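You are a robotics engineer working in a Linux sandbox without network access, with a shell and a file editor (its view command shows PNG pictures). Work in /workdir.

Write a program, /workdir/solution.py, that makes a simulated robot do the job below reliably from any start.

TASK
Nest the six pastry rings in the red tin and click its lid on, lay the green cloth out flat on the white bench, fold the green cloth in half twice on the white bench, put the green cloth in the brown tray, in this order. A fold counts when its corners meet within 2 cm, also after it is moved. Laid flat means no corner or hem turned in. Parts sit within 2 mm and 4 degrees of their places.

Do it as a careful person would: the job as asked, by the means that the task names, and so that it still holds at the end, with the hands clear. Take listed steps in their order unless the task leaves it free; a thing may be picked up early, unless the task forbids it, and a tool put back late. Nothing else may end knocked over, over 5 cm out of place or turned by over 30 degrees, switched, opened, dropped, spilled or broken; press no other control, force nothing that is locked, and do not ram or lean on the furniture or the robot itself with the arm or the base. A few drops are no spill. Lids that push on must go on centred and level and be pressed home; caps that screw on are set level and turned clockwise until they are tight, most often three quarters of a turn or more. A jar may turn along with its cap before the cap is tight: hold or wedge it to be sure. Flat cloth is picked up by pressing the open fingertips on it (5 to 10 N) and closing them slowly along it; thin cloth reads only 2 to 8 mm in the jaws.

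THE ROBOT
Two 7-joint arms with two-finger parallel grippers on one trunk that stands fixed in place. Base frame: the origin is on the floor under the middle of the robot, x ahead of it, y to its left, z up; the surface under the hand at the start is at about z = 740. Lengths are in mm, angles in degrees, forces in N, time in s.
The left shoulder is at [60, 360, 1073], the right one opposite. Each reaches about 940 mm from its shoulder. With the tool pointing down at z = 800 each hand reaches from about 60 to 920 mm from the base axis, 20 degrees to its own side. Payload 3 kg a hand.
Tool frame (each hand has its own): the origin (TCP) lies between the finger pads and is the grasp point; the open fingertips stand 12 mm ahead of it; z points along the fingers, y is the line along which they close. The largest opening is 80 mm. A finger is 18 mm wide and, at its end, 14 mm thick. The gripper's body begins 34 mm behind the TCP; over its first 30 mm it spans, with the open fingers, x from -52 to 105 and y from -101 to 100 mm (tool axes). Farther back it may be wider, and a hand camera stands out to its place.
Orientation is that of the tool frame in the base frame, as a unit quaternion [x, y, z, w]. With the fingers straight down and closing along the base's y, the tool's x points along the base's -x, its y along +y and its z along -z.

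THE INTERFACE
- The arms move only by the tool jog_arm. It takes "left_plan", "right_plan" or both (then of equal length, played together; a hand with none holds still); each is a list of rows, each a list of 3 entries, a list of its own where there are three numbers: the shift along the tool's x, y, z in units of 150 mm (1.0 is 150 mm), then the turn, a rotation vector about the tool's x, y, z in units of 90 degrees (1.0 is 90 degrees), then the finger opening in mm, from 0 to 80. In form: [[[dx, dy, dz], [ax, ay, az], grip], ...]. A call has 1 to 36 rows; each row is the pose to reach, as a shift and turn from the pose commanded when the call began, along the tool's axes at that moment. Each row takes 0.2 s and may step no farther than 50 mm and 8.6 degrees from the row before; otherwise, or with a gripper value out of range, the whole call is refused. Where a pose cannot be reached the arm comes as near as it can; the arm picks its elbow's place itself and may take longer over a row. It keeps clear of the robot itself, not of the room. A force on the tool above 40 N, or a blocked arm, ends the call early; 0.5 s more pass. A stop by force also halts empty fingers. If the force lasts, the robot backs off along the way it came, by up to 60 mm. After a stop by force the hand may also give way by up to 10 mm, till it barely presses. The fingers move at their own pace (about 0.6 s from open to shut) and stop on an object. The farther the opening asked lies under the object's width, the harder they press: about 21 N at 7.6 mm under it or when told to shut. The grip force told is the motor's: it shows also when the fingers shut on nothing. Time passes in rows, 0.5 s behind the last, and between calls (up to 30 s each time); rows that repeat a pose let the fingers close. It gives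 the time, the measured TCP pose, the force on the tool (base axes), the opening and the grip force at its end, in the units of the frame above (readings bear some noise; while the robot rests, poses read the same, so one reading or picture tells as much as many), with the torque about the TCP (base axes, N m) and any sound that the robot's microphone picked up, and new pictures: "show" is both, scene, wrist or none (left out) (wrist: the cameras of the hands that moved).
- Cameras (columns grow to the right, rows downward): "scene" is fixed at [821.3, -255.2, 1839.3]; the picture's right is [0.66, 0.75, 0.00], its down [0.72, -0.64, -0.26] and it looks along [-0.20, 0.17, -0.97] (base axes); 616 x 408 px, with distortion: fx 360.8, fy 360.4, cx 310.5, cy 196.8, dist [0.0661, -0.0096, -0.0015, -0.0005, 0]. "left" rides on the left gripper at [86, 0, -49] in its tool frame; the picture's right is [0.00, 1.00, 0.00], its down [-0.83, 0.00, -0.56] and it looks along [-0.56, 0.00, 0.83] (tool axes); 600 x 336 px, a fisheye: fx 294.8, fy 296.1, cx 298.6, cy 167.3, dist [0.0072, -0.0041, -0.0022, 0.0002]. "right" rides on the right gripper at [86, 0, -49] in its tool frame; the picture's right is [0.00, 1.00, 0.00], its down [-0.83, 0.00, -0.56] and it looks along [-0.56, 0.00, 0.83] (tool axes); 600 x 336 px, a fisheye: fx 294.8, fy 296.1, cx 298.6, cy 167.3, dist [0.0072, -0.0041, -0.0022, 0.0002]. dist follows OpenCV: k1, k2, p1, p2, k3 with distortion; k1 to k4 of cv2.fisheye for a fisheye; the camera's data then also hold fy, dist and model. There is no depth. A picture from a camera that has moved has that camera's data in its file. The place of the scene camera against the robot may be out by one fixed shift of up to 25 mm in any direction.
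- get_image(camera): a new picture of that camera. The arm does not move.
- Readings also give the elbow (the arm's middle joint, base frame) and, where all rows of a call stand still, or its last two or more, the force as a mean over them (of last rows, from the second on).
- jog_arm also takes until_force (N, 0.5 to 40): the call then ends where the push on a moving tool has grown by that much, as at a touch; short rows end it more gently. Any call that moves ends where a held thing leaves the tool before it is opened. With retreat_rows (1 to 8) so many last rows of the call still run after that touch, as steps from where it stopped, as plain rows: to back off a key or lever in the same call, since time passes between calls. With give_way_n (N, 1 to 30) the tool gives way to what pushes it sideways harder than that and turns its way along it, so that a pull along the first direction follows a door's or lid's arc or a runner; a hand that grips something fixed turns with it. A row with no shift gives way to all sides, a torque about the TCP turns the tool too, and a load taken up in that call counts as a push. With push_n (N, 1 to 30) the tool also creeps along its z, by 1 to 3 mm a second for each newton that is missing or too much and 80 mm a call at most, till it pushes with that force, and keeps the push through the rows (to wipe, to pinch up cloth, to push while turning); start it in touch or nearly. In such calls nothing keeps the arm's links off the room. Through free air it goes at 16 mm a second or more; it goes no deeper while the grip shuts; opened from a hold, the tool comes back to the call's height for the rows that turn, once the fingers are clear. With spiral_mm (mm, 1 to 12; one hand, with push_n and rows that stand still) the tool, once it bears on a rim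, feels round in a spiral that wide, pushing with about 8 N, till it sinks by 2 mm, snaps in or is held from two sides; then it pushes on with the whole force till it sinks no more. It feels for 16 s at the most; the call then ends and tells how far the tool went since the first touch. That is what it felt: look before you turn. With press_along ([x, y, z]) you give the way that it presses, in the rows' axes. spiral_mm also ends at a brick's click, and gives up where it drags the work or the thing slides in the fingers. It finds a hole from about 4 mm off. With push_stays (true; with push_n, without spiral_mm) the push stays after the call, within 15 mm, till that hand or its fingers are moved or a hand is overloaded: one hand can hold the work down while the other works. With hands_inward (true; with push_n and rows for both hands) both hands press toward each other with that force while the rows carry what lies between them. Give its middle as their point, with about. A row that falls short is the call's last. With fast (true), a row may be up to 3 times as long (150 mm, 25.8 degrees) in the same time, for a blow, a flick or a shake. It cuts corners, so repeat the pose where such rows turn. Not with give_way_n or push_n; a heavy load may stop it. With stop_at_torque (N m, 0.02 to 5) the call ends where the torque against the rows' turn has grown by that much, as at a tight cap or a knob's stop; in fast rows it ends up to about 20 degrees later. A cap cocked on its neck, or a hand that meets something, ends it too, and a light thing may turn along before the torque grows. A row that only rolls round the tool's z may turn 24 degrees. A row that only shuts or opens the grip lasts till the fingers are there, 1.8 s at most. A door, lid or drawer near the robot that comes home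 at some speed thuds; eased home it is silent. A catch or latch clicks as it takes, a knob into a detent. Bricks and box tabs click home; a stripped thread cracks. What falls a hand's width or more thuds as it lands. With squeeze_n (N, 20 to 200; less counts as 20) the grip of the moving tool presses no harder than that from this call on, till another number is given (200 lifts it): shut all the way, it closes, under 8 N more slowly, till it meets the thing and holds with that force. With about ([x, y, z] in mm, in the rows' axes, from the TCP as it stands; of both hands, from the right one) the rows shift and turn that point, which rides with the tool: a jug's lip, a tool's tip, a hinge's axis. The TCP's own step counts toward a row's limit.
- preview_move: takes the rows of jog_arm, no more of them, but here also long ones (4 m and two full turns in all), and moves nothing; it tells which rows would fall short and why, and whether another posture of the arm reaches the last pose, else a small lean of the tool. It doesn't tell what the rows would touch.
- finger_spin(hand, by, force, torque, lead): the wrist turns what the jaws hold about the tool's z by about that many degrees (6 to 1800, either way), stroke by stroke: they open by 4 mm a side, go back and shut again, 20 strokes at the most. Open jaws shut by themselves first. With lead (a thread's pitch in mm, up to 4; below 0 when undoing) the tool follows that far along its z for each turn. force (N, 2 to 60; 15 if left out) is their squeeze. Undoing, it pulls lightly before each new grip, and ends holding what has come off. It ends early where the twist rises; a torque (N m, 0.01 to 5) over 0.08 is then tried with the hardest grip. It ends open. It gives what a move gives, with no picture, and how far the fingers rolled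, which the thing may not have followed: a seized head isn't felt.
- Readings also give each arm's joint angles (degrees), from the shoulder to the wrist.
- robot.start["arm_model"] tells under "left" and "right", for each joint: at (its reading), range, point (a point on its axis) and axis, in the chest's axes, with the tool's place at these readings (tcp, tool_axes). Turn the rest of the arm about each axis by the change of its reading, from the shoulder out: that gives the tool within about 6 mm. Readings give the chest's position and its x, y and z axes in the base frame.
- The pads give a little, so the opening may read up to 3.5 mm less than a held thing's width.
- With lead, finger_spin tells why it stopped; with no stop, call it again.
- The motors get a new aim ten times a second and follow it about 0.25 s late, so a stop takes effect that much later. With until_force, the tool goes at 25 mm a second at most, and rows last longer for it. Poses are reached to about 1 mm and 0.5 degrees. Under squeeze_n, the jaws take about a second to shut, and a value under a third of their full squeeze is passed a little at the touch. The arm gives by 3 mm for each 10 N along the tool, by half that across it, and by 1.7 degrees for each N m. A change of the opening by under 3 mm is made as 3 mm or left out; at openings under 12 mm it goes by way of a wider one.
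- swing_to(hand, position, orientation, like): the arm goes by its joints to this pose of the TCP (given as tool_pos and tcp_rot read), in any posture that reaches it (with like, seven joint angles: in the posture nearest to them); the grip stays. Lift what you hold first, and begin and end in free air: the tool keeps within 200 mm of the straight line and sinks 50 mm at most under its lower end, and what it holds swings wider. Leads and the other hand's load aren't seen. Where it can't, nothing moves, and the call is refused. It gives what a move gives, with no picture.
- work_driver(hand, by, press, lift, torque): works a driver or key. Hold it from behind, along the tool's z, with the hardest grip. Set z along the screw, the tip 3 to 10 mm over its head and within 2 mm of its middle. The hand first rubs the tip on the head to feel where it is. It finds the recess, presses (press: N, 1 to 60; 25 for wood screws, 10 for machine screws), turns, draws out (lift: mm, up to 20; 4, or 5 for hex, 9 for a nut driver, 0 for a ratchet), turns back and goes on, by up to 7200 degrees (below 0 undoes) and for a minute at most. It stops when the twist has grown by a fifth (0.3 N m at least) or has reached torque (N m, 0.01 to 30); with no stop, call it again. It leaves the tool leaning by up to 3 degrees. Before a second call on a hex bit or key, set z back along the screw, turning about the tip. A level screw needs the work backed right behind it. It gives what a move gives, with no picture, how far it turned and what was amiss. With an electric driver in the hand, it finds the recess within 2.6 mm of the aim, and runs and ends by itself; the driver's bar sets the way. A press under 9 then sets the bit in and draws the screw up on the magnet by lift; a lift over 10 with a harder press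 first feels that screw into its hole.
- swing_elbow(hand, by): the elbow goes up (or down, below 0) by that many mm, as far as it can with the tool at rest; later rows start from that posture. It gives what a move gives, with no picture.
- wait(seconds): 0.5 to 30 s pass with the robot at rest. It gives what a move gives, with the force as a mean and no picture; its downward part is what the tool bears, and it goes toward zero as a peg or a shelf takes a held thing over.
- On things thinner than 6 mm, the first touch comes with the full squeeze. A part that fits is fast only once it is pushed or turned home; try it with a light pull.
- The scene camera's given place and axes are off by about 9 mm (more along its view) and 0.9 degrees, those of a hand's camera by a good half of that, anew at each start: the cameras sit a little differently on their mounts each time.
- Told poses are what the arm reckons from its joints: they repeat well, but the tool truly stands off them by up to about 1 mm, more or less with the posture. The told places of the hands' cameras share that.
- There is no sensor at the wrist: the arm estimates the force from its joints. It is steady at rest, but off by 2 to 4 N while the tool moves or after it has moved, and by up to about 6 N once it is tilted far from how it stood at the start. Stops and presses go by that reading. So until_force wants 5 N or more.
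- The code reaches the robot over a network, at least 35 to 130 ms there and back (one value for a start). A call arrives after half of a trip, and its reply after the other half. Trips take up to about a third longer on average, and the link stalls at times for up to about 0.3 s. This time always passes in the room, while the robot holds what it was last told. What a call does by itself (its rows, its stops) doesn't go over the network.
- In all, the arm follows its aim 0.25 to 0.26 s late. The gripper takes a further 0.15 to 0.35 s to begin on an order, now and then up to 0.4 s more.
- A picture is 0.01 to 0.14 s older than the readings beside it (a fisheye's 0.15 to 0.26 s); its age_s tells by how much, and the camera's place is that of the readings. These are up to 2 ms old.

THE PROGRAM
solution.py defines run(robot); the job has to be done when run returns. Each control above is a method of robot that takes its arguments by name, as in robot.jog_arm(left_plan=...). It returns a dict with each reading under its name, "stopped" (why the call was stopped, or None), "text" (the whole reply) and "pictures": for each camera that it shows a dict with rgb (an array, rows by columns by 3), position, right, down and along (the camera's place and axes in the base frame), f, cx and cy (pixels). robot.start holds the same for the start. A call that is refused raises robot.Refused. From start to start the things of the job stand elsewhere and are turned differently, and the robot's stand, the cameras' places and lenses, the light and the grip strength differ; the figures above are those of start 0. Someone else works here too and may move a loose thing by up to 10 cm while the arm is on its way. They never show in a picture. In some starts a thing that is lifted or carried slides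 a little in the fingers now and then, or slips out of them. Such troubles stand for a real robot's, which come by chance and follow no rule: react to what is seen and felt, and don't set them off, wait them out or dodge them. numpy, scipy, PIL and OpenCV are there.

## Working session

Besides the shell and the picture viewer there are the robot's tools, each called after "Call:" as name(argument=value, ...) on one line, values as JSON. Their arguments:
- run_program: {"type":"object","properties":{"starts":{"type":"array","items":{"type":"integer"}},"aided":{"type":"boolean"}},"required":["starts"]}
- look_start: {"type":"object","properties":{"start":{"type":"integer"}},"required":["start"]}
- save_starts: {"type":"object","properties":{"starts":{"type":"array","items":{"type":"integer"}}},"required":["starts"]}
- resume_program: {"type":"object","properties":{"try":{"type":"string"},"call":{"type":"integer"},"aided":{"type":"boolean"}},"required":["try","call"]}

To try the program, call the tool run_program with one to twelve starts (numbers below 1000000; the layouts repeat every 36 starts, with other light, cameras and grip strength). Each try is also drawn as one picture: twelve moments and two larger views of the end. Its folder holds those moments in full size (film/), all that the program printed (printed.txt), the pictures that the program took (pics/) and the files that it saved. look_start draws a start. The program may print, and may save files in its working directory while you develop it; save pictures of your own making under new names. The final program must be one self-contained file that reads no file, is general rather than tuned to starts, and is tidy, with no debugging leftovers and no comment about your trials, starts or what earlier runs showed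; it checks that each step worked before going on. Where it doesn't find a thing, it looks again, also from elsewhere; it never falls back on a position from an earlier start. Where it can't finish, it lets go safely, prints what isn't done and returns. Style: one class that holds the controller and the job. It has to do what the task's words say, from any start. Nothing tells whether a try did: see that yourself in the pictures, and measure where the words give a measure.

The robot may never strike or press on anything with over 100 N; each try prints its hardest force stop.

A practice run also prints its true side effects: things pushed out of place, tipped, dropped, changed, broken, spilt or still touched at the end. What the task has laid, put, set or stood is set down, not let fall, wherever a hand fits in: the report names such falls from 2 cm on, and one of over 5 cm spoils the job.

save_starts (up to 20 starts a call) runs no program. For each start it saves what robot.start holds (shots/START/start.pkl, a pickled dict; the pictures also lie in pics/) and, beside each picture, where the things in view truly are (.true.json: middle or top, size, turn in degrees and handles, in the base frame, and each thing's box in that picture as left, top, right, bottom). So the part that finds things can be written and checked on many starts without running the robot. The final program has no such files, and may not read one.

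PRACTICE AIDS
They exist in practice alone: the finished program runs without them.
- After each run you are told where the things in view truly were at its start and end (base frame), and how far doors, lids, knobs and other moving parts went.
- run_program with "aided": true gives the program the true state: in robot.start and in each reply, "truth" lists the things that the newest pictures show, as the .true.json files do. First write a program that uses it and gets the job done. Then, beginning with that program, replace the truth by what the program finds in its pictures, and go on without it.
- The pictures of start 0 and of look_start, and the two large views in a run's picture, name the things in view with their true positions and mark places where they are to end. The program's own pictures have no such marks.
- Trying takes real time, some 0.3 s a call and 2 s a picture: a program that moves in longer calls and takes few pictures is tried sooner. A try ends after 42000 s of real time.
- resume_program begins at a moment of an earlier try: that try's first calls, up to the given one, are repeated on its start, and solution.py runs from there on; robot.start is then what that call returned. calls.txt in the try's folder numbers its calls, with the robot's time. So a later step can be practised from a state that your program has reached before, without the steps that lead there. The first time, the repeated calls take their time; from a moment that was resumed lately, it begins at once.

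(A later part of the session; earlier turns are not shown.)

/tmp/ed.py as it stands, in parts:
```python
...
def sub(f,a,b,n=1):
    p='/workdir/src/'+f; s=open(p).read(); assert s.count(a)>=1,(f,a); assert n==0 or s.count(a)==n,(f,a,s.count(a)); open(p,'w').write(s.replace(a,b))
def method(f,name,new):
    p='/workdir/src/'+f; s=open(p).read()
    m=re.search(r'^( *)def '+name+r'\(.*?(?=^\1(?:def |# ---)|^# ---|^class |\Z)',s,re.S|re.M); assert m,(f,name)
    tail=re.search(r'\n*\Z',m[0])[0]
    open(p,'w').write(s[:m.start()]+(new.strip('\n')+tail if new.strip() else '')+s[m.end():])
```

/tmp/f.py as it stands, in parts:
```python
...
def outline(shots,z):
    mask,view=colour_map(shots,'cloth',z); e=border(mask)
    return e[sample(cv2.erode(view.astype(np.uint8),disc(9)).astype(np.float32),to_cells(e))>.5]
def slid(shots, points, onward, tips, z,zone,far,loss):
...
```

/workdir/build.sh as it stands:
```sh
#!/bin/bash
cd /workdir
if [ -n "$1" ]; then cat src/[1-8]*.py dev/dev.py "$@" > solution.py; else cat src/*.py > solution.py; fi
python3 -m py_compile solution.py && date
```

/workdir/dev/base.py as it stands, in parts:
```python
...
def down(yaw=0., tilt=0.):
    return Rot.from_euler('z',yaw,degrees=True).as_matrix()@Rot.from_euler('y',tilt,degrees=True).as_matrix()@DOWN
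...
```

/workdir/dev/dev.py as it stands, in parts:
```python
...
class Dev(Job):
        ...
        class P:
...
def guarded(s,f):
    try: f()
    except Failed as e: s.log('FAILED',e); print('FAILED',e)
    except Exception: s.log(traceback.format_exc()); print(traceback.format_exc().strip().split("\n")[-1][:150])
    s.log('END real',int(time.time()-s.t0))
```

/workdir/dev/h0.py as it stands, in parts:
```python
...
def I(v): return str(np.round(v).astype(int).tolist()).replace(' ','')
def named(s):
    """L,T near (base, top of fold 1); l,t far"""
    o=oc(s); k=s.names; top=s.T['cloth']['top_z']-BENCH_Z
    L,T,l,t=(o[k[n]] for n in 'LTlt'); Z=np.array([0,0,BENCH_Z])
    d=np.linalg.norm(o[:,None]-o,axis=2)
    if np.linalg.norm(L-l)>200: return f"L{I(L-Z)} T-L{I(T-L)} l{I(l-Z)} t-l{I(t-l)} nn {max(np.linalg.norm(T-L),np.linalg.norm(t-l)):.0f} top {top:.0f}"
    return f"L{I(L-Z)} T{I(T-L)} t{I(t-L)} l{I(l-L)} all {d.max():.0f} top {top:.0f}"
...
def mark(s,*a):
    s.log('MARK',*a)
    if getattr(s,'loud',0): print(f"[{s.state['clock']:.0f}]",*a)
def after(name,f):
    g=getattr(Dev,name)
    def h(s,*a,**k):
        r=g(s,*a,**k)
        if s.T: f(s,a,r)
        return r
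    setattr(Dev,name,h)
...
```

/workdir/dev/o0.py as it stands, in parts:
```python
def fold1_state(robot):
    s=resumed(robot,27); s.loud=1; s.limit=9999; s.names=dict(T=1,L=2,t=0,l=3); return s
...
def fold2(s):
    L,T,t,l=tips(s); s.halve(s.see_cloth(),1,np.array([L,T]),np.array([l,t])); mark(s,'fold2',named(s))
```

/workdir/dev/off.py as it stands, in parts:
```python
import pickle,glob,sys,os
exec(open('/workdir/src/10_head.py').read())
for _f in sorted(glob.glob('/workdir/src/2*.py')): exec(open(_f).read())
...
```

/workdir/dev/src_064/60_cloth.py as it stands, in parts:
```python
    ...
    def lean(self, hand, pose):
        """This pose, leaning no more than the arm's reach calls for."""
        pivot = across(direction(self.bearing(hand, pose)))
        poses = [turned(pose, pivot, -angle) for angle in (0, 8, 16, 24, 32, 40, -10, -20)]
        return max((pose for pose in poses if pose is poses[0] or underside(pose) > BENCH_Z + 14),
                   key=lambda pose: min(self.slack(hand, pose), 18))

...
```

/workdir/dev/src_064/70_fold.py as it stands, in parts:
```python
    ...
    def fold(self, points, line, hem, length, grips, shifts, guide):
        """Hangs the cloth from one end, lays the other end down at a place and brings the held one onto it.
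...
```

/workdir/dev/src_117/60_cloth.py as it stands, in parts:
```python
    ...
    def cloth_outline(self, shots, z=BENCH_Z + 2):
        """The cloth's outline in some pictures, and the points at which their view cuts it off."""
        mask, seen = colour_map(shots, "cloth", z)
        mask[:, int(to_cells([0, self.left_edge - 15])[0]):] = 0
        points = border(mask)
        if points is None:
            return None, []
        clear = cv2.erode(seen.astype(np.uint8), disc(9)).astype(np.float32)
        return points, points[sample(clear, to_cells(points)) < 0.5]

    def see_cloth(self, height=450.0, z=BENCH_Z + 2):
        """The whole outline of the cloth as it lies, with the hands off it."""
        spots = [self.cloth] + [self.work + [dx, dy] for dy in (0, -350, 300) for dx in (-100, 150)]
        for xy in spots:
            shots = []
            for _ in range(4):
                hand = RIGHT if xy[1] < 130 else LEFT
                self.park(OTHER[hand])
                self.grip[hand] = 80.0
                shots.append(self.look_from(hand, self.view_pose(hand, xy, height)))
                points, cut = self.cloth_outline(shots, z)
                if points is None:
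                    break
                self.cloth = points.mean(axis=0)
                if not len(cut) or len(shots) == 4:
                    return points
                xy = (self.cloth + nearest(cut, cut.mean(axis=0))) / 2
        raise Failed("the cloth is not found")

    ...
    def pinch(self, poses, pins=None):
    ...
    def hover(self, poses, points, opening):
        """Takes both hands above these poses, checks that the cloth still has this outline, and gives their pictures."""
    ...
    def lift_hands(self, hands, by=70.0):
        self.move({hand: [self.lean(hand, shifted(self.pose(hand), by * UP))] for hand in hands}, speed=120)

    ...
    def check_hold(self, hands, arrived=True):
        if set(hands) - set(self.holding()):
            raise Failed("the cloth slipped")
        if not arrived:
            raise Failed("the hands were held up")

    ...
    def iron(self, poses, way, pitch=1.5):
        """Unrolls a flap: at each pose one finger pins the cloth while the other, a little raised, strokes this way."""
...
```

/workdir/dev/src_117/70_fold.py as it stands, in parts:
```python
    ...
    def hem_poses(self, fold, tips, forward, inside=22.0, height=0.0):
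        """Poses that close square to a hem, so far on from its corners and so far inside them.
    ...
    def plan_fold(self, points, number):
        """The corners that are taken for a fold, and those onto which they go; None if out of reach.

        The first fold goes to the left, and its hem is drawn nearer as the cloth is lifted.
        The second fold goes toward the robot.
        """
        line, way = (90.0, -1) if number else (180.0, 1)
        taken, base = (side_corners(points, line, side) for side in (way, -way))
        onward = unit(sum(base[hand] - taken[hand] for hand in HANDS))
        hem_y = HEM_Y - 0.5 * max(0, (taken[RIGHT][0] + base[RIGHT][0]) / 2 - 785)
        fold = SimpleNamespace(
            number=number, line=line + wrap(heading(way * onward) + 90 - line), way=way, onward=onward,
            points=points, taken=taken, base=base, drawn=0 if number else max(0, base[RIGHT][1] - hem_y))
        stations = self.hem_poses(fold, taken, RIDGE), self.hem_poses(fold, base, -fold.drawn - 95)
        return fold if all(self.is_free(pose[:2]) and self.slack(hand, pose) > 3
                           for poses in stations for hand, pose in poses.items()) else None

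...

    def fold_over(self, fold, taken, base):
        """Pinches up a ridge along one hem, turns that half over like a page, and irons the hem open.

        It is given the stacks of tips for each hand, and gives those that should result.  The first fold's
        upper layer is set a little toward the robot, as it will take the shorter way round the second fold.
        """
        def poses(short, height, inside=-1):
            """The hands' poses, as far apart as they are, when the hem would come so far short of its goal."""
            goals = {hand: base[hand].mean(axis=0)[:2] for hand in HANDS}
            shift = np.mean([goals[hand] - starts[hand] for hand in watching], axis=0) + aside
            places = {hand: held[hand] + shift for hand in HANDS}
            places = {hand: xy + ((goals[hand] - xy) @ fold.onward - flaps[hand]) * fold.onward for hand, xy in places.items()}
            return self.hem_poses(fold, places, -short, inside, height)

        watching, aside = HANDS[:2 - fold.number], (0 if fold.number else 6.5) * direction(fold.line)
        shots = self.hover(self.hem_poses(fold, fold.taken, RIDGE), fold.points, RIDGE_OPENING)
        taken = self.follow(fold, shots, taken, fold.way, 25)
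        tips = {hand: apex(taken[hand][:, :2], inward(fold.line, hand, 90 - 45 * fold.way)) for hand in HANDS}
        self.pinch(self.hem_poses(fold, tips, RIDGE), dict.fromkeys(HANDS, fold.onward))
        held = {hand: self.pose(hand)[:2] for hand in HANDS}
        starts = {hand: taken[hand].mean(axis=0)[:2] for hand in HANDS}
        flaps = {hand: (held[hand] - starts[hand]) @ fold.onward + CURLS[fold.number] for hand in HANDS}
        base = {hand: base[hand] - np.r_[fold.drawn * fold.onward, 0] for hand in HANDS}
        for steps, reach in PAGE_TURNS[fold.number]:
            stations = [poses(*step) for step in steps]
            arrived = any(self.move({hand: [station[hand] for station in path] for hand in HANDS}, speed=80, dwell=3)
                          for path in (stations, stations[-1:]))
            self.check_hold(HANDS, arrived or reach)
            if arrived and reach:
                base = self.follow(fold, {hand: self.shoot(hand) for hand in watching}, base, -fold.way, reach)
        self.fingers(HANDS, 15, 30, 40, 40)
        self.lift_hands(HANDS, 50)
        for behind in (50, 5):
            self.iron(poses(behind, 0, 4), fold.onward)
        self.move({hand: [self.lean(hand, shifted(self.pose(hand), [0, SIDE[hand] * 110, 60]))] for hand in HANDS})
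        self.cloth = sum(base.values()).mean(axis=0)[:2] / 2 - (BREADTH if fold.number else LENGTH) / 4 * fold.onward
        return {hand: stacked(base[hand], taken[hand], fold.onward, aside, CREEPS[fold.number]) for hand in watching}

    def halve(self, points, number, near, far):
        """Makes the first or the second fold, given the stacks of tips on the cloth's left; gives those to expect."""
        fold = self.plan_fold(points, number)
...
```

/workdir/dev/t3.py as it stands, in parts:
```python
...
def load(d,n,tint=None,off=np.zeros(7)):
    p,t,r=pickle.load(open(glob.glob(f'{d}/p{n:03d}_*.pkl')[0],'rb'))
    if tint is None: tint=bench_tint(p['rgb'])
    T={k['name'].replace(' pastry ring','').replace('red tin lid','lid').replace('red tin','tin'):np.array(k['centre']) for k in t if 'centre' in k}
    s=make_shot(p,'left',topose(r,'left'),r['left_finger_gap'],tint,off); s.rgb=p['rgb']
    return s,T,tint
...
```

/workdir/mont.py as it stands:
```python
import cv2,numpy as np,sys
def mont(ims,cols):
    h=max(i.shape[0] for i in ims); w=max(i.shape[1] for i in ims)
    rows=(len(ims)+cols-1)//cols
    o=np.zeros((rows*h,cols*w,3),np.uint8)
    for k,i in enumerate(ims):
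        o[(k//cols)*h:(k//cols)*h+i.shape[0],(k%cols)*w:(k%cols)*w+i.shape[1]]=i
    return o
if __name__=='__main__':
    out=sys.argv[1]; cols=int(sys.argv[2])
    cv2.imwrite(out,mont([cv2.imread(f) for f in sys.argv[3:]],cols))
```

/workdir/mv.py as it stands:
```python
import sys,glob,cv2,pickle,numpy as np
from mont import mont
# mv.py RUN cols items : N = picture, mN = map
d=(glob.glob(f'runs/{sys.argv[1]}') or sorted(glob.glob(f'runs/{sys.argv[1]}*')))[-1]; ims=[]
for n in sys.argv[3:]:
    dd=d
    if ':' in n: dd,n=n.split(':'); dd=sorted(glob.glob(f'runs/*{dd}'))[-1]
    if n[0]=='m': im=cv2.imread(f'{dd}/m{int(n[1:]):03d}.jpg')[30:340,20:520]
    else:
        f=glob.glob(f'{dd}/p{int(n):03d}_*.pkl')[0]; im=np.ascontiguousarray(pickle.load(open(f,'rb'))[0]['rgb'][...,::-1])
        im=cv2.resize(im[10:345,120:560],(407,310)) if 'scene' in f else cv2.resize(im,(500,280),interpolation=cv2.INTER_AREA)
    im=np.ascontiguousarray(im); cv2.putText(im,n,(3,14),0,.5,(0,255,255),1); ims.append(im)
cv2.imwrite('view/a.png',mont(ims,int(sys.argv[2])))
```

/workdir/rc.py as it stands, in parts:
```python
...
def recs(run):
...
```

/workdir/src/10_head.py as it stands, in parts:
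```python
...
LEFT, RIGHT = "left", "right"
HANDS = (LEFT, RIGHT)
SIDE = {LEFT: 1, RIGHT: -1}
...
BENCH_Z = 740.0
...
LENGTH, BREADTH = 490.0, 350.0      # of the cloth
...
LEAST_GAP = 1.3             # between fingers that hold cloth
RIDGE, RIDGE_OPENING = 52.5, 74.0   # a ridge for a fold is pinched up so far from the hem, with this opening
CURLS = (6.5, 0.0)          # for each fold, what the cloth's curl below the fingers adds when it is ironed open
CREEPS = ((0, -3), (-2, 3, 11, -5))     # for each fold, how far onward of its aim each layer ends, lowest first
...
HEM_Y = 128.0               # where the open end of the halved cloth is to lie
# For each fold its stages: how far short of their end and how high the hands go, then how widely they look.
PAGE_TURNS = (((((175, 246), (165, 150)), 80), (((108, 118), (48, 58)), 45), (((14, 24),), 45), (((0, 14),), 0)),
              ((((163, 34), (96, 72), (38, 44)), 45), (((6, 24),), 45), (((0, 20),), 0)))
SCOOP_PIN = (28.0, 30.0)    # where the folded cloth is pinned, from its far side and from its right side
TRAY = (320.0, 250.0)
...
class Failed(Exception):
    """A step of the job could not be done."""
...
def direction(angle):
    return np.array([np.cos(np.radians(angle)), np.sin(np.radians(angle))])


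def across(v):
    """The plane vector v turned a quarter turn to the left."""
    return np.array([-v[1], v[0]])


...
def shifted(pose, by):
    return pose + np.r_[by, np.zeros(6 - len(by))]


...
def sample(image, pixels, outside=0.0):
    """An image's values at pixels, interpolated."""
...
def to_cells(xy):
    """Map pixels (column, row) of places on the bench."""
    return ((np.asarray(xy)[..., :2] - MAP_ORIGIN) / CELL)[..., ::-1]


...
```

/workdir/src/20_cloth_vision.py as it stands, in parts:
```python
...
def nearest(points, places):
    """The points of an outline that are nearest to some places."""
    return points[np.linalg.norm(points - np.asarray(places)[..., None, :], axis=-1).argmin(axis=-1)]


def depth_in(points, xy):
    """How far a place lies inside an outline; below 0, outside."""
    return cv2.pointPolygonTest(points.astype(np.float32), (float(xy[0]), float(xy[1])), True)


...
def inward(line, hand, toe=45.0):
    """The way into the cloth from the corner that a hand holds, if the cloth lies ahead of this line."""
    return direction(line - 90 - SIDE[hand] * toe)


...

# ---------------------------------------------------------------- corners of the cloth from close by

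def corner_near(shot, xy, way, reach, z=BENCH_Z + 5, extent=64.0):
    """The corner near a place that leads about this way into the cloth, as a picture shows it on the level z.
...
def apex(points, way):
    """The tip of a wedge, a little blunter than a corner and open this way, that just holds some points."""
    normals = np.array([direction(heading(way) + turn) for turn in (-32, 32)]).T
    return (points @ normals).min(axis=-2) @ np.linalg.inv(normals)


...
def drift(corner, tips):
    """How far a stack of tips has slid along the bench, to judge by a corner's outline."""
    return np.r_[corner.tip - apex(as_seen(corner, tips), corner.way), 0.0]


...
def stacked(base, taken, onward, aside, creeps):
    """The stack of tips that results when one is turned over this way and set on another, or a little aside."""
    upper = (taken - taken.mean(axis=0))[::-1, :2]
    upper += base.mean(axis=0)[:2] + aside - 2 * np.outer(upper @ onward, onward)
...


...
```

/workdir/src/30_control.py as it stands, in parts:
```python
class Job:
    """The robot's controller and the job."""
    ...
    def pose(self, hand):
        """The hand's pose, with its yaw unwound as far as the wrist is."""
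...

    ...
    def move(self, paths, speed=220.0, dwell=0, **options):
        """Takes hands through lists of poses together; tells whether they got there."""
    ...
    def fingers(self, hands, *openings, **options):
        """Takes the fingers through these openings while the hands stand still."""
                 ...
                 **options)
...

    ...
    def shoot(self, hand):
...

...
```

```bash
cd /workdir && cp -r src dev/src_120 && cat > /tmp/ed1.py <<'EOF'
exec(open('/workdir/dev/ed.py').read())
sub('10_head.py','''RIDGE, RIDGE_OPENING = 52.5, 74.0   # a ridge for a fold is pinched up so far from the hem, with this opening
CURLS = (6.5, 0.0) ''','''RIDGES = (52.5, 48.0)       # for each fold, how far from the hem a ridge is pinched up
RIDGE_OPENINGS = (74.0, 64.0)
CURLS = (4.5, 2.0) ''')
sub('10_head.py','''# For each fold its stages: how far short of their end and how high the hands go, then how widely they look.
PAGE_TURNS = (((((175, 246), (165, 150)), 80), (((108, 118), (48, 58)), 45), (((14, 24),), 45), (((0, 14),), 0)),
              ((((163, 34), (96, 72), (38, 44)), 45), (((6, 24),), 45), (((0, 20),), 0)))
''','''# For each fold, how far short of their end and how high the hands go to hang one half up, and to lay it down.
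HANGS = (((175, 246), (165, 150)), ((125, 70), (40, 150), (100, 92)))
LANDINGS = (((108, 118), (48, 58), (14, 24), (0, 14)), ((85, 62), (42, 44), (6, 24), (0, 20)))
''')
sub('60_cloth.py','''"""The cloth's outline in some pictures, and the points at which their view cuts it off."""''','''"""The cloth's outline in some pictures, and for each of its points whether their view cuts it off there."""''')
sub('60_cloth.py','''            return None, []
''','''            return None, None
''')
sub('60_cloth.py','return points, points[sample(clear, to_cells(points)) < 0.5]','return points, sample(clear, to_cells(points)) < 0.5')
sub('60_cloth.py','''                if not len(cut) or len(shots) == 4:
                    return points
                xy = (self.cloth + nearest(cut, cut.mean(axis=0))) / 2''','''                if not cut.any() or len(shots) == 4:
                    return points
                xy = (self.cloth + nearest(points[cut], points[cut].mean(axis=0))) / 2''')
sub('20_cloth_vision.py','''# ---------------------------------------------------------------- corners of the cloth from close by
''','''def slid(tips, points, seen, onward):
    """How far tips at the onward end of an outline have slid, given the part of the outline that is seen now."""
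    front, pivot = np.percentile(seen @ onward, 92), np.mean(tips, axis=0)
    seen = seen[seen @ onward > front - 200][::3]

    def turn(xy, angle):
        return pivot + (xy - pivot) @ np.array([direction(angle), direction(angle + 90)])

    def errors(motion):
        return np.array([depth_in(points, xy) for xy in turn(seen - motion[:2], -motion[2])])

    def slopes(motion):
        return np.transpose([errors(motion + step) - errors(motion - step) for step in np.eye(3) / 4]) * 2

    fit = least_squares(errors, np.r_[(front - np.percentile(points @ onward, 90)) * onward, 0.0], slopes,
                        loss="soft_l1", f_scale=3, max_nfev=25)
    if np.median(np.abs(fit.fun)) > 5:
        raise Failed("the cloth does not lie as it should")
    return turn(tips, fit.x[2]) + fit.x[:2] - tips


# ---------------------------------------------------------------- corners of the cloth from close by
''')
sub('70_fold.py','self.hem_poses(fold, taken, RIDGE), ','self.hem_poses(fold, taken, RIDGES[number]), ')
method('70_fold.py','follow','''
    def follow(self, fold, shots, stacks):
        """The stacks of tips that are to be taken, shifted to where pictures show them."""
        shifts = {}
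        for hand, shot in shots.items():
            with suppress(Failed):
                way = inward(fold.line, hand, 90 - 45 * fold.way)
                shifts[hand] = drift(corner_near(shot, apex(stacks[hand][:, :2], way), way, 25), stacks[hand])
        if not shifts:
            raise Failed("the corners of the cloth are not where they should be")
        return {hand: stacks[hand] + shifts.get(hand, sum(shifts.values())) for hand in HANDS}

    def dragged(self, fold, base):
        """The tips at the cloth's lying end, shifted to where lifting the other end has dragged them."""
        points, cut = self.cloth_outline([self.shoot(hand) for hand in HANDS])
        if points is None or np.sum(~cut) < 100:
            raise Failed("the cloth does not lie as it should")
        shifts = slid(np.array([base[hand][0, :2] for hand in HANDS]), fold.points, points[~cut], fold.onward)
        return {hand: base[hand] + np.r_[shift, 0.0] for hand, shift in zip(HANDS, shifts)}
''')
method('70_fold.py','fold_over','''
    def fold_over(self, fold, taken, base):
        """Pinches up a ridge along one hem, turns that half over like a page, and irons the hem open.

        It is given the stacks of tips for each hand, and gives those that should result.  The first fold's
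        upper layer is set a little toward the robot, as it will take the shorter way round the second fold.
        """
        def poses(short, height, inside=-1):
            """The hands' poses, as far apart as they are, when the hem would come so far short of its goal."""
            goals = {hand: base[hand].mean(axis=0)[:2] for hand in HANDS}
            shift = np.mean([goals[hand] - starts[hand] for hand in watching], axis=0) + aside
            places = {hand: held[hand] + shift for hand in HANDS}
            places = {hand: xy + ((goals[hand] - xy) @ fold.onward - flaps[hand]) * fold.onward for hand, xy in places.items()}
            return self.hem_poses(fold, places, -short, inside, height)

        def carry(steps, drawn=0.0):
            stations = [poses(short + drawn, height) for short, height in steps]
            return any(self.move({hand: [station[hand] for station in path] for hand in HANDS}, speed=80, dwell=3)
                       for path in (stations, stations[-1:]))

        number = fold.number
        watching, aside = HANDS[:2 - number], (0 if number else 5.5) * direction(fold.line)
        shots = self.hover(self.hem_poses(fold, fold.taken, RIDGES[number]), fold.points, RIDGE_OPENINGS[number])
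        taken = self.follow(fold, shots, taken)
        tips = {hand: apex(taken[hand][:, :2], inward(fold.line, hand, 90 - 45 * fold.way)) for hand in HANDS}
        self.pinch(self.hem_poses(fold, tips, RIDGES[number]), dict.fromkeys(HANDS, fold.onward))
        held = {hand: self.pose(hand)[:2] for hand in HANDS}
        starts = {hand: taken[hand].mean(axis=0)[:2] for hand in HANDS}
        flaps = {hand: (held[hand] - starts[hand]) @ fold.onward + CURLS[number] for hand in HANDS}
        self.check_hold(HANDS, carry(HANGS[number], fold.drawn))
        if not number:
            base = self.dragged(fold, base)
        carry(LANDINGS[number][:-1])
        self.check_hold(HANDS, carry(LANDINGS[number][-1:]))
        self.fingers(HANDS, 15, 30, 40, 40)
        self.lift_hands(HANDS, 50)
        for behind in (50, 5):
            self.iron(poses(behind, 0, 4), fold.onward)
        self.move({hand: [self.lean(hand, shifted(self.pose(hand), [0, SIDE[hand] * 110, 60]))] for hand in HANDS})
        self.cloth = sum(base.values()).mean(axis=0)[:2] / 2 - (BREADTH if number else LENGTH) / 4 * fold.onward
        return {hand: stacked(base[hand], taken[hand], fold.onward, aside, CREEPS[number]) for hand in watching}
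''')
EOF
python3 /tmp/ed1.py && ./build.sh && cat dev/off.py && cat rc.py && grep -n "stage\|MARK\|released\|ironed\|pinched" runs/120_start27/log.txt | head -40; grep -c "fell short\|held up" runs/117_start*/log.txt
```

```text
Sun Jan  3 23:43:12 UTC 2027
import pickle,glob,sys,os
exec(open('/workdir/src/10_head.py').read())
for _f in sorted(glob.glob('/workdir/src/2*.py')): exec(open(_f).read())
sys.path.insert(0,'/workdir')
from mont import mont
np.set_printoptions(precision=2, suppress=True, linewidth=200)
def tname(n): return n.replace(' pastry ring','').replace('red tin lid','lid').replace('red tin','tin').replace('green cloth','cloth')
def load(d,n,mount=None):
    f=glob.glob(f'/workdir/runs/{d}/p{int(n):03d}_*.pkl')[0]
    p,t,m=pickle.load(open(f,'rb'))
    s=make_shot(p,m['hand'],m['pose'],m['gap'],m['tint'],m['mount'] if mount is None else mount)
    s.rgb=p['rgb']; s.T={tname(x['name']):x for x in t or []}; s.meta=m
    return s
def big(s,k=3): return cv2.resize(cv2.cvtColor(s.rgb,cv2.COLOR_RGB2BGR),None,fx=k,fy=k,interpolation=cv2.INTER_CUBIC)
def dots(im,px,c,k=3,r=2):
    for p in np.reshape(px,(-1,2)): cv2.circle(im,tuple(int(round(v)) for v in (p+.5)*k-.5),r,c,-1)
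import pickle,glob,numpy as np
np.set_printoptions(precision=0,suppress=True,linewidth=200)
def recs(run):
    out={}
    for f in sorted(glob.glob(f'/workdir/runs/{run}_*/rec.pkl')):
        with open(f,'rb') as h:
            while True:
                try: r=pickle.load(h)
                except EOFError: break
                out.setdefault((f.split('/')[-2],r['cycle']),[]).append(r)
    return out
def I(v): return str(np.round(v).astype(int).tolist()).replace(' ','')
3:[815s p5] MARK feed by 7 pitch 4.5 (3.9) z 757.1 757.0 F -1 2 tq 0.08 0.14 -0.70 g 20.9 p3,4
10:[848s p11] MARK   stage 10 L[412,94,4] T-L[-1,-10,2] l[607,86,54] t-l[-7,-2,28] nn 29 top 115
11:[851s p13] MARK   stage 12 L[411,94,5] T[0,-10,1] t[144,-9,35] l[158,-8,10] all 159 top 71
12:[853s p15] MARK   stage 14 L[411,94,5] T[0,-10,1] t[113,-9,15] l[138,-7,4] all 138 top 51
14:[876s p16]   ironed L[414,90,4] T[-1,-11,2] t[20,-5,6] l[74,-5,10] all 76 top 37
16:[894s p17]   ironed L[415,91,4] T[-2,-11,2] t[19,-5,2] l[22,-4,14] all 28 top 18
18:[896s p18] MARK fold2 L[415,91,4] T[-2,-11,2] t[19,-5,2] l[22,-4,14] all 28 top 18
21:[911s p22] MARK feed by 10 pitch 7.0 (6.9) z 758.3 757.9 F 3 10 tq -0.44 -0.39 -0.51 g 23.8 p20,21
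24:[924s p26] MARK feed by 10 pitch 9.0 (8.7) z 758.6 758.1 F 3 17 tq -0.52 -0.86 -0.42 g 24.0 p24,25
runs/117_start144/log.txt:0
runs/117_start147/log.txt:0
runs/117_start148/log.txt:0
runs/117_start150/log.txt:0
runs/117_start152/log.txt:0
runs/117_start153/log.txt:0
runs/117_start154/log.txt:0
runs/117_start157/log.txt:0
runs/117_start159/log.txt:8
runs/117_start165/log.txt:0
runs/117_start173/log.txt:2
runs/117_start178/log.txt:0
```

```bash
cd /workdir && cat > /tmp/f2.py <<'EOF'
exec(open('/tmp/f.py').read().split('def slid')[0])
D=[]
for run in ('112','117'):
  for k,rs in recs(run).items():
    g=lambda kind:[r for r in rs if r['kind']==kind and r.get('number')==0]
    if not g('folded'): continue
    ins=[r for r in rs if r['kind']=='inspect'][:2]; f=g('follow')[1]; u=g('folded')[0]['onward']
    shots=[load(k[0],n) for n in (f['n']-1,f['n'])]; tips=np.array([ins[0]['true'][n][:2] for n in 'Ll'])
    t=time.time(); e=tips+slid(tips,ins[0]['points'],outline(shots,BENCH_Z+2),u)-np.array([f['true'][n][:2] for n in 'Ll'])
    e=e@np.array([u,across(u)]).T; D.append(e.ravel()); print(k,I(e),round(time.time()-t,2))
print(np.mean(D,0).round(1).tolist(),np.std(D,0).round(1).tolist())
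EOF
python3 /tmp/f2.py
cat > dev/o3.py <<'EOF'
_mv=Job.check_hold
def check_hold(s,*a):
    _mv(s,*a); mark(s,'  stage',s.shoot(LEFT).n,named(s))
Dev.check_hold=check_hold
after('lift_hands',lambda s,a,r:mark(s,'  lifted',named(s)))
def test(s):
    mark(s,'start',named(s)); fold2(s)
def run(robot):
    s=fold1_state(robot); guarded(s,lambda:test(s))
EOF
cat /tmp/m11.py; ./build.sh dev/cd.py dev/h0.py dev/o0.py dev/o3.py
```

```text
('112_start110', 2) [[-6,4],[-1,0]] 0.08
('112_start125', 1) [[4,3],[2,17]] 0.08
('112_start125', 2) [[5,3],[4,0]] 0.06
('112_start130', 1) [[0,1],[2,-2]] 0.06
('112_start133', 2) [[-3,-4],[-4,-5]] 0.07
('112_start134', 1) [[1,3],[0,-1]] 0.07
('112_start134', 2) [[2,4],[1,0]] 0.07
('112_start134', 3) [[1,0],[-1,-2]] 0.06
('112_start136', 1) [[1,5],[0,2]] 0.05
('112_start136', 2) [[2,2],[3,0]] 0.06
('112_start138', 1) [[-3,5],[-3,2]] 0.07
('112_start138', 2) [[-2,1],[0,-4]] 0.06
('112_start138', 3) [[-4,1],[0,-1]] 0.06
('112_start139', 1) [[-1,0],[0,-2]] 0.07
('112_start139', 2) [[-1,3],[0,-3]] 0.06
('112_start141', 1) [[-3,-1],[2,0]] 0.06
('112_start141', 2) [[-2,6],[-1,1]] 0.06
('112_start143', 2) [[-2,-1],[2,-5]] 0.07
('117_start144', 1) [[-2,6],[1,6]] 0.07
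('117_start147', 1) [[1,-1],[0,-2]] 0.05
('117_start148', 1) [[-3,3],[-2,0]] 0.06
('117_start150', 1) [[-4,4],[2,0]] 0.07
('117_start152', 1) [[-2,4],[0,2]] 0.08
('117_start153', 1) [[-1,-1],[0,-4]] 0.06
('117_start154', 1) [[-3,3],[2,12]] 0.05
('117_start157', 1) [[1,5],[-23,10]] 0.06
('117_start165', 1) [[0,3],[2,1]] 0.07
('117_start173', 2) [[-1,-1],[-3,-2]] 0.06
[-0.8, 2.1, -0.6, 0.8] [2.4, 2.5, 4.6, 5.0]
exec(open('/workdir/dev/mock.py').read())
s=job(320,-10); s.loud=1; s.names=dict(T=1,L=2,t=0,l=3)
s.T['cloth']=dict(own_corners=[[754,88,745],[409,84,745],[407,95,741],[763,90,741]],top_z=755)
s.shoot=lambda h:SimpleNamespace(hand=h,n=0)
s.see_cloth=lambda *a:rect(np.array([585,-28.]),350,243,0)
s.follow=lambda f,sh,st,*a:st
test(s); print(s.robot.bad[:5])
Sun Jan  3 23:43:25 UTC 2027
```

```bash
cd /workdir && sed -e 's/^for a in (.*):$/for a in ((2,200,0,"soft_l1"),):/' /tmp/f.py > /tmp/f3.py && python3 /tmp/f3.py; python3 - <<'EOF'
import sys; sys.path.insert(0,'/workdir')
from rc import *
for run,k in (('117',('117_start157',1)),('117',('117_start154',1)),('112',('112_start125',1))):
    print(k)
    for r in recs(run)[k][:9]: print(' ',r['kind'],r['n'],I(r['true']['L']),I(r['true']['l']),I(r['true']['l']-r['true']['L']))
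EOF
```

```text
(2, 200, 0, 'soft_l1') [-0.8, 2.1, -0.6, 0.8] [2.4, 2.5, 4.6, 5.0] [6,6,23,17]
('117_start157', 1)
  inspect 66 [401,327,746] [742,276,741] [341,-51,-5]
  inspect 69 [401,327,746] [742,276,741] [341,-51,-5]
  follow 71 [401,327,746] [742,276,741] [341,-51,-5]
  pinched 72 [403,325,747] [742,273,741] [339,-52,-6]
  follow 74 [378,167,748] [726,140,741] [348,-27,-7]
  follow 76 [378,167,748] [726,140,741] [348,-27,-7]
  follow 78 [378,179,748] [726,140,741] [348,-39,-7]
  released 79 [382,189,749] [727,140,741] [345,-49,-8]
  ironed 80 [383,189,744] [731,137,741] [348,-52,-3]
('117_start154', 1)
  inspect 72 [415,312,741] [745,307,741] [330,-5,0]
  inspect 75 [415,312,741] [745,307,741] [330,-5,0]
  follow 77 [415,312,741] [745,307,741] [330,-5,0]
  pinched 78 [416,305,742] [751,301,741] [335,-4,-1]
  follow 80 [416,149,742] [755,139,743] [339,-10,1]
  follow 82 [416,149,742] [755,139,743] [339,-10,1]
  follow 84 [416,149,742] [755,139,743] [339,-10,1]
  released 85 [416,149,742] [755,139,742] [339,-10,0]
  ironed 86 [417,147,742] [757,138,741] [340,-9,-1]
('112_start125', 1)
  inspect 63 [450,337,741] [781,293,741] [331,-44,0]
  inspect 66 [450,337,741] [781,293,741] [331,-44,0]
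  follow 68 [450,337,741] [781,293,741] [331,-44,0]
  pinched 69 [446,331,741] [782,294,741] [336,-37,0]
  follow 71 [471,163,741] [816,115,741] [345,-48,0]
  follow 73 [470,162,741] [816,115,741] [346,-47,0]
  follow 75 [470,162,741] [816,115,741] [346,-47,0]
  released 76 [470,162,741] [817,113,741] [347,-49,0]
  ironed 77 [467,155,741] [817,111,741] [350,-44,0]
```

Call:
resume_program(try="106_start27", call=434, aided=true)

```text
start 27: the program ran to its end; ended at 863 s after 42 calls; force stops 0; side effects: none; picture: runs/121_start27/film.png
truly, at the start (base frame, mm): red tin middle [520.0, 266.0, 750.0], turned -20.0 degrees; purple pastry ring middle [623.0, 287.0, 755.0], turned 5.0 degrees; green pastry ring middle [376.0, 263.0, 755.0], turned -68.0 degrees; yellow pastry ring middle [446.0, 399.0, 755.0], turned -130.0 degrees; orange pastry ring middle [666.0, 416.0, 755.0], turned 42.0 degrees; pink pastry ring middle [537.0, 479.0, 755.0], turned 57.0 degrees; teal pastry ring middle [602.0, 146.0, 755.0], turned 48.0 degrees; red tin lid middle [747.0, 204.0, 764.0], turned -171.0 degrees; green cloth middle [585.0, -75.0, 760.0], its own corners [[497.0, 20.0, 741.0], [618.0, -23.0, 741.0], [642.0, -65.0, 760.0], [501.0, -171.0, 742.0]], 22% lying open; white bench top [660.0, -10.0, 740.0], turned -90.0 degrees; shift tray top [520.0, -410.0, 744.0], turned -90.0 degrees; brown tray middle [520.0, -410.0, 755.0], turned -90.0 degrees
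truly, at the end (base frame, mm): red tin middle [523.0, 465.0, 750.0], turned -26.0 degrees; red tin lid middle [523.0, 465.0, 774.0], turned -176.0 degrees; green cloth middle [405.0, -53.0, 747.0], its own corners [[356.0, 46.0, 752.0], [276.0, 5.0, 718.0], [274.0, 16.0, 714.0], [419.0, 38.0, 753.0]], 24% lying open; white bench top [660.0, -10.0, 740.0], turned -90.0 degrees; shift tray top [520.0, -410.0, 744.0], turned -90.0 degrees; brown tray middle [520.0, -410.0, 755.0], turned -90.0 degrees
[796] start L[407,95,4] T-L[2,-11,0] l[763,90,1] t-l[-9,-2,7] nn 12 top 16
[823]   stage 7 L[397,91,4] T[0,-11,-1] t[192,-7,77] l[158,-40,13] all 207 top 105
[828]   stage 9 L[397,92,4] T[0,-12,-1] t[94,-7,11] l[150,-42,15] all 156 top 42
[832]   lifted L[397,92,4] T[0,-11,-1] t[98,-8,9] l[152,-42,13] all 158 top 41
[847]   lifted L[323,52,4] T[1,-11,-2] t[94,15,10] l[148,-5,7] all 148 top 44
[861]   lifted L[274,16,-26] T[2,-11,4] t[82,30,38] l[145,22,39] all 152 top 48
[863] fold2 L[274,16,-26] T[2,-11,4] t[82,30,38] l[145,22,39] all 152 top 48
```

```bash
cd /workdir && cat runs/121_start27/log.txt | cut -c1-220; ls runs/121_start27; python3 mv.py 121_start27 3 3 4 7 8 9 10
```

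```text
[796s p2] MARK start L[407,95,4] T-L[2,-11,0] l[763,90,1] t-l[-9,-2,7] nn 12 top 16
[798s p4] cloth_outline area 89 (399,-151 a84 b5) (762,-154 a82 b7) (761,88 a90 b4) (407,95 a96 b3)
      mid [582.5 -30.6] ax -1 L [363.1 354.3] B [242.  245.8] rough 6 blunt 5
      own [[754,88,748],[409,84,744],[407,95,744],[763,90,741]] nn 12 all 356 open 0.51 top 756
[812s p6] touch left z 757.7 Fz 0 right z 756.3 Fz 1
[818s p6] pinch left [687.5  67.6 756.8 -90.7  -7.9  -0. ] Fz 9 gap 9.2 right [ 685.1 -135.4  755.5   89.7   -7.6   -0.3] Fz 11 gap 8.1
[823s p8] MARK   stage 7 L[397,91,4] T[0,-11,-1] t[192,-7,77] l[158,-40,13] all 207 top 105
[828s p10] MARK   stage 9 L[397,92,4] T[0,-12,-1] t[94,-7,11] l[150,-42,15] all 156 top 42
[832s p11] MARK   lifted L[397,92,4] T[0,-11,-1] t[98,-8,9] l[152,-42,13] all 158 top 41
[838s p11] touch left z 760.4 Fz 1 right z 759.5 Fz 1
[847s p12] MARK   lifted L[323,52,4] T[1,-11,-2] t[94,15,10] l[148,-5,7] all 148 top 44
[847s p13]   ironed L[323,52,4] T[1,-11,-2] t[94,15,10] l[148,-5,7] all 148 top 44
[853s p13] touch left z 756.4 Fz 2 right z 757.7 Fz 4
[861s p14] MARK   lifted L[274,16,-26] T[2,-11,4] t[82,30,38] l[145,22,39] all 152 top 48
[861s p15]   ironed L[274,16,-26] T[2,-11,4] t[82,30,38] l[145,22,39] all 152 top 48
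[863s p15] fold_over 
[863s p16] MARK fold2 L[274,16,-26] T[2,-11,4] t[82,30,38] l[145,22,39] all 152 top 48
[863s p16] END real 465
calls.txt
film
film.png
log.txt
m004.jpg
p001_scene.pkl
p002_scene.pkl
p003_scene.pkl
p004_right.pkl
p005_left.pkl
p006_right.pkl
p007_left.pkl
p008_scene.pkl
p009_left.pkl
p010_scene.pkl
p011_scene.pkl
p012_scene.pkl
p013_scene.pkl
p014_scene.pkl
p015_scene.pkl
p016_scene.pkl
pics
printed.txt
solution.py
```

View /workdir/view/a.png

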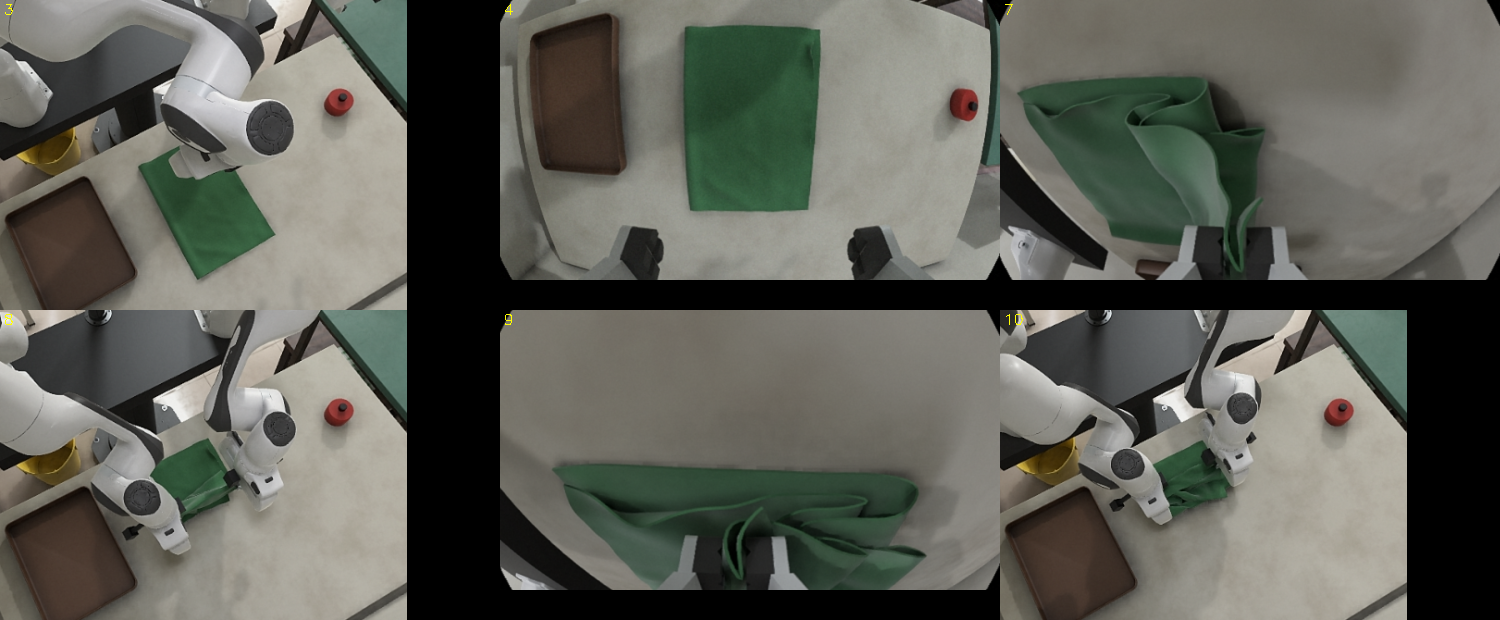

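```bash
cd /workdir && cat > /tmp/j.py <<'EOF'
import sys; sys.path.insert(0,'/workdir')
from rc import *
Z=np.array([0,0,740])
for run in sys.argv[1:]:
  for k,rs in recs(run).items():
    g=lambda kind:[r for r in rs if r['kind']==kind and r.get('number')==1]
    if not g('pinched'): continue
    f1=[r for r in rs if r['kind']=='folded'][0]['true']; p=g('pinched')[0]
    s=f"{k[0][:3]} {k[0][9:]}:{k[1]} T-L{I((f1['T']-f1['L'])[:2])} t-l{I((f1['t']-f1['l'])[:2])} gaps {I(p['gaps'])}"
    fl=g('follow')
    if fl: s+=f"{I(fl[-1]['gaps'])}"
    if g('folded'):
        t=g('folded')[0]['true']; P=np.array([t[n] for n in 'LTtl']); d=np.linalg.norm(P[:,None]-P,axis=2).max(); d2=np.linalg.norm(P[:,None,:2]-P[:,:2],axis=2).max()
        s+=f" => T{I(t['T']-t['L'])} t{I(t['t']-t['L'])} l{I(t['l']-t['L'])} 3D {d:.0f} xy {d2:.0f} Lmoved{I(t['L']-p['true']['L'])}"
    print(s)
EOF
python3 /tmp/j.py 112 117; diff dev/src_112/70_fold.py dev/src_117/70_fold.py | head -80; grep -n "RIDGE\|CURL\|PAGE" -A1 dev/src_112/10_head.py
```

```text
112 110:2 T-L[-9,-138] t-l[-4,-112] gaps [3,4][3,4] => T[-24,-142,3] t[-19,-118,3] l[113,-33,5] 3D 175 xy 175 Lmoved[3,4,0]
112 125:1 T-L[1,-138] t-l[6,-118] gaps [3,4][3,4] => T[-6,-138,6] t[41,-203,15] l[123,-41,3] 3D 208 xy 207 Lmoved[5,6,0]
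112 125:2 T-L[-15,-106] t-l[-5,-115] gaps [3,4][3,4] => T[-14,-109,-5] t[76,-115,26] l[78,7,0] 3D 148 xy 148 Lmoved[10,-1,-1]
112 141:1 T-L[-5,-107] t-l[-12,-129] gaps [3,5][3,4] => T[-17,-106,17] t[25,-157,25] l[59,-56,41] 3D 161 xy 159 Lmoved[-1,9,0]
112 141:2 T-L[-13,-111] t-l[-16,-121] gaps [3,6][3,4] => T[-21,-115,-4] t[-38,-120,-8] l[-17,-6,2] 3D 126 xy 126 Lmoved[9,1,-6]
112 143:2 T-L[5,-110] t-l[-9,-94] gaps [4,4][4,4] => T[7,-111,2] t[43,-96,36] l[113,-5,8] 3D 150 xy 150 Lmoved[0,0,-1]
117 144:1 T-L[3,-9] t-l[-15,-2] gaps [4,4][4,4] => T[1,-11,3] t[-12,-18,-8] l[-5,-10,17] 3D 27 xy 22 Lmoved[1,2,1]
117 147:1 T-L[1,-3] t-l[-6,0] gaps [9,4][5,4] => T[-1,-5,1] t[4,5,5] l[20,5,20] 3D 30 xy 23 Lmoved[-1,0,-2]
117 148:1 T-L[-4,-22] t-l[-13,-10] gaps [5,4][5,4] => T[-3,-23,-3] t[-24,-22,-3] l[-21,-17,9] 3D 33 xy 33 Lmoved[-6,-3,-2]
117 150:1 T-L[-19,-48] t-l[-27,6] gaps [4,4][4,3] => T[-17,-53,-6] t[-22,-9,-4] l[-35,-17,4] 3D 56 xy 56 Lmoved[-11,1,-8]
117 154:1 T-L[-2,-13] t-l[-7,-3] gaps [8,4][5,4] => T[-12,-14,1] t[-5,-6,3] l[0,-4,11] 3D 19 xy 18 Lmoved[6,2,0]
117 157:1 T-L[12,-9] t-l[2,-24] gaps [4,4][4,4] => T[11,-9,5] t[-12,-18,-3] l[12,-2,18] 3D 36 xy 29 Lmoved[3,0,1]
117 165:1 T-L[1,6] t-l[-20,26] gaps [4,4][4,4] => T[-5,6,0] t[-1,12,11] l[11,-6,14] 3D 24 xy 22 Lmoved[4,4,0]
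117 173:2 T-L[8,-3] t-l[4,19] gaps [4,8][4,4] => T[-3,-5,1] t[-11,6,4] l[2,-13,20] 3D 28 xy 23 Lmoved[4,1,-2]
45c45
<                 corners.append(corner_near(self.look_from(LEFT, pose, pose[2]), tip, direction(yaw), 35))
---
>                 corners.append(corner_near(self.look_from(LEFT, pose, pose[2]), tip, direction(yaw), 35, extent=112))
87,88c87,90
<             self.check_hold(HANDS, self.move({hand: [station[hand] for station in stations] for hand in HANDS}, speed=80, dwell=3))
<             if reach:
---
>             arrived = any(self.move({hand: [station[hand] for station in path] for hand in HANDS}, speed=80, dwell=3)
>                           for path in (stations, stations[-1:]))
>             self.check_hold(HANDS, arrived or reach)
>             if arrived and reach:
92,93c94,96
<         for behind, pitches in ((50, RISING), (5, LEVEL)):
<             self.iron(poses(behind, 0, 4), fold.onward, pitches)
---
>         for behind in (50, 5):
>             self.iron(poses(behind, 0, 4), fold.onward)
>         self.move({hand: [self.lean(hand, shifted(self.pose(hand), [0, SIDE[hand] * 110, 60]))] for hand in HANDS})
46:RIDGE, RIDGE_OPENING = 52.5, 74.0   # a ridge for a fold is pinched up so far from the hem, with this opening
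47:CURLS = (17.5, -1.0)        # for each fold, what the cloth's curl below the fingers adds when it is ironed open
48-CREEPS = ((-11, -8), (-11, -6, 0, -17))     # for each fold, how far onward of its aim each layer ends, lowest first
--
54:PAGE_TURNS = (((((175, 246), (165, 150)), 80), (((108, 118), (48, 58)), 45), (((14, 24),), 45), (((0, 14),), 0)),
55-              ((((163, 34), (96, 72), (38, 44)), 45), (((6, 24),), 45), (((0, 20),), 0)))
```

```bash
cd /workdir && python3 - <<'EOF'
exec(open('/workdir/dev/ed.py').read())
sub('10_head.py','''RIDGES = (52.5, 48.0)       # for each fold, how far from the hem a ridge is pinched up
RIDGE_OPENINGS = (74.0, 64.0)
CURLS = (4.5, 2.0)          # for each fold, what the cloth's curl below the fingers adds when it is ironed open''','''RIDGE, RIDGE_OPENING = 52.5, 74.0   # a ridge for a fold is pinched up so far from the hem, with this opening
CURL = 4.5                  # what the cloth's curl below the fingers adds when it is ironed open''')
sub('70_fold.py','RIDGES[number]','RIDGE',0)
sub('70_fold.py','RIDGE_OPENINGS[number]','RIDGE_OPENING',0)
sub('70_fold.py','CURLS[number]','CURL',0)
EOF
./build.sh dev/cd.py dev/h0.py dev/o0.py dev/o3.py
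```

```text
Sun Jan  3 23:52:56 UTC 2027
```

Call:
resume_program(try="106_start27", call=434, aided=true)

```text
start 27: the program ran to its end; ended at 869 s after 42 calls; force stops 0; side effects: none; picture: runs/122_start27/film.png
truly, at the start (base frame, mm): red tin middle [520.0, 266.0, 750.0], turned -20.0 degrees; purple pastry ring middle [623.0, 287.0, 755.0], turned 5.0 degrees; green pastry ring middle [376.0, 263.0, 755.0], turned -68.0 degrees; yellow pastry ring middle [446.0, 399.0, 755.0], turned -130.0 degrees; orange pastry ring middle [666.0, 416.0, 755.0], turned 42.0 degrees; pink pastry ring middle [537.0, 479.0, 755.0], turned 57.0 degrees; teal pastry ring middle [602.0, 146.0, 755.0], turned 48.0 degrees; red tin lid middle [747.0, 204.0, 764.0], turned -171.0 degrees; green cloth middle [585.0, -75.0, 760.0], its own corners [[497.0, 20.0, 741.0], [618.0, -23.0, 741.0], [642.0, -65.0, 760.0], [501.0, -171.0, 742.0]], 22% lying open; white bench top [660.0, -10.0, 740.0], turned -90.0 degrees; shift tray top [520.0, -410.0, 744.0], turned -90.0 degrees; brown tray middle [520.0, -410.0, 755.0], turned -90.0 degrees
truly, at the end (base frame, mm): red tin middle [523.0, 465.0, 750.0], turned -26.0 degrees; red tin lid middle [523.0, 465.0, 774.0], turned -176.0 degrees; green cloth middle [491.0, -36.0, 744.0], its own corners [[413.0, 86.0, 745.0], [412.0, 82.0, 742.0], [417.0, 94.0, 743.0], [417.0, 89.0, 754.0]], 26% lying open; white bench top [660.0, -10.0, 740.0], turned -90.0 degrees; shift tray top [520.0, -410.0, 744.0], turned -90.0 degrees; brown tray middle [520.0, -410.0, 755.0], turned -90.0 degrees
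[796] start L[407,95,4] T-L[2,-11,0] l[763,90,1] t-l[-9,-2,7] nn 12 top 16
[822]   stage 7 L[413,94,4] T[0,-11,0] t[179,-10,76] l[186,-10,49] all 195 top 115
[827]   stage 9 L[413,94,4] T[0,-10,0] t[82,-8,11] l[107,-8,5] all 107 top 48
[830]   lifted L[412,95,4] T[0,-11,0] t[88,-9,5] l[115,-12,5] all 116 top 30
[848]   lifted L[414,94,4] T[-5,-12,-1] t[-4,-8,4] l[35,-13,30] all 51 top 36
[867]   lifted L[417,94,3] T[-5,-12,-1] t[-4,-8,2] l[0,-5,11] all 15 top 24
[869] fold2 L[417,94,3] T[-5,-12,-1] t[-4,-8,2] l[0,-5,11] all 15 top 24
```

```bash
cd /workdir && for s in 148 152; do echo == $s; grep -n -i "force\|N)" runs/117_start$s/log.txt | grep '!' | grep -v "grown\|touch" | cut -c1-230 | head; done; grep -h '  !' runs/117_start*/log.txt | sed -e 's/^\[[^]]*\] *//' -e 's/[-0-9.]\+/#/g' | cut -c1-110 | sort | uniq -c | sort -rn | head -20; head -3 runs/117_start148/calls.txt | cut -c1-300
```

```text
== 148
66:[544s p55]   ! stopped in row 6 (left hand): the force on the tool passed its limit at 57 N (the readings are from after the stop); the commanded pose is now the measured one
159:[1047s p109]   ! stopped in row 2 (left hand): the force on the tool passed its limit at 81 N (the readings are from after the stop); the commanded pose is now the measured one
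== 152
40:[419s p51]   ! stopped in row 2 (left hand): the force on the tool passed its limit at 49 N (the readings are from after the stop); the commanded pose is now the measured one
52:[474s p56]   ! stopped in row 7 (left hand): the force on the tool passed its limit at 40 N (the readings are from after the stop); the commanded pose is now the measured one
54:[477s p56]   ! stopped in row 10 (left hand): the force on the tool passed its limit at 76 N (the readings are from after the stop); the commanded pose is now the measured one
206:[1207s p111]   ! stopped in row 2 (left hand): the force on the tool passed its limit at 58 N (the readings are from after the stop); the commanded pose is now the measured one
     26 ! right hand out of reach, approached as far as the arm can: row # (row #: joint # at its end (# is at the sho
     12 ! heard: snap
      6 ! the right forearm leant on something, up to # N
      6 ! stopped in row # (left hand): the force on the tool passed its limit at # N (the readings are from after the
      5 ! stopped in row # (right hand): the arm was blocked (forearm on something outside); the commanded pose is now
      4 ! stopped in row # (left hand): the held thing left the tool; the commanded pose is now the measured one
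      3 ! stopped in row # (right hand): the held thing left the tool; the commanded pose is now the measured one
      1 ! stopped in row # (right hand): the force on the tool passed its limit at # N (the readings are from after th
      1 ! right hand out of reach, approached as far as the arm can: row # (row #: the arm would meet the other arm; s
      1 ! right hand out of reach, approached as far as the arm can: row # (row #: joint #, # at its end (# is at the 
1 2.2 s jog_arm
2 4.1 s jog_arm
3 4.2 s get_image
```

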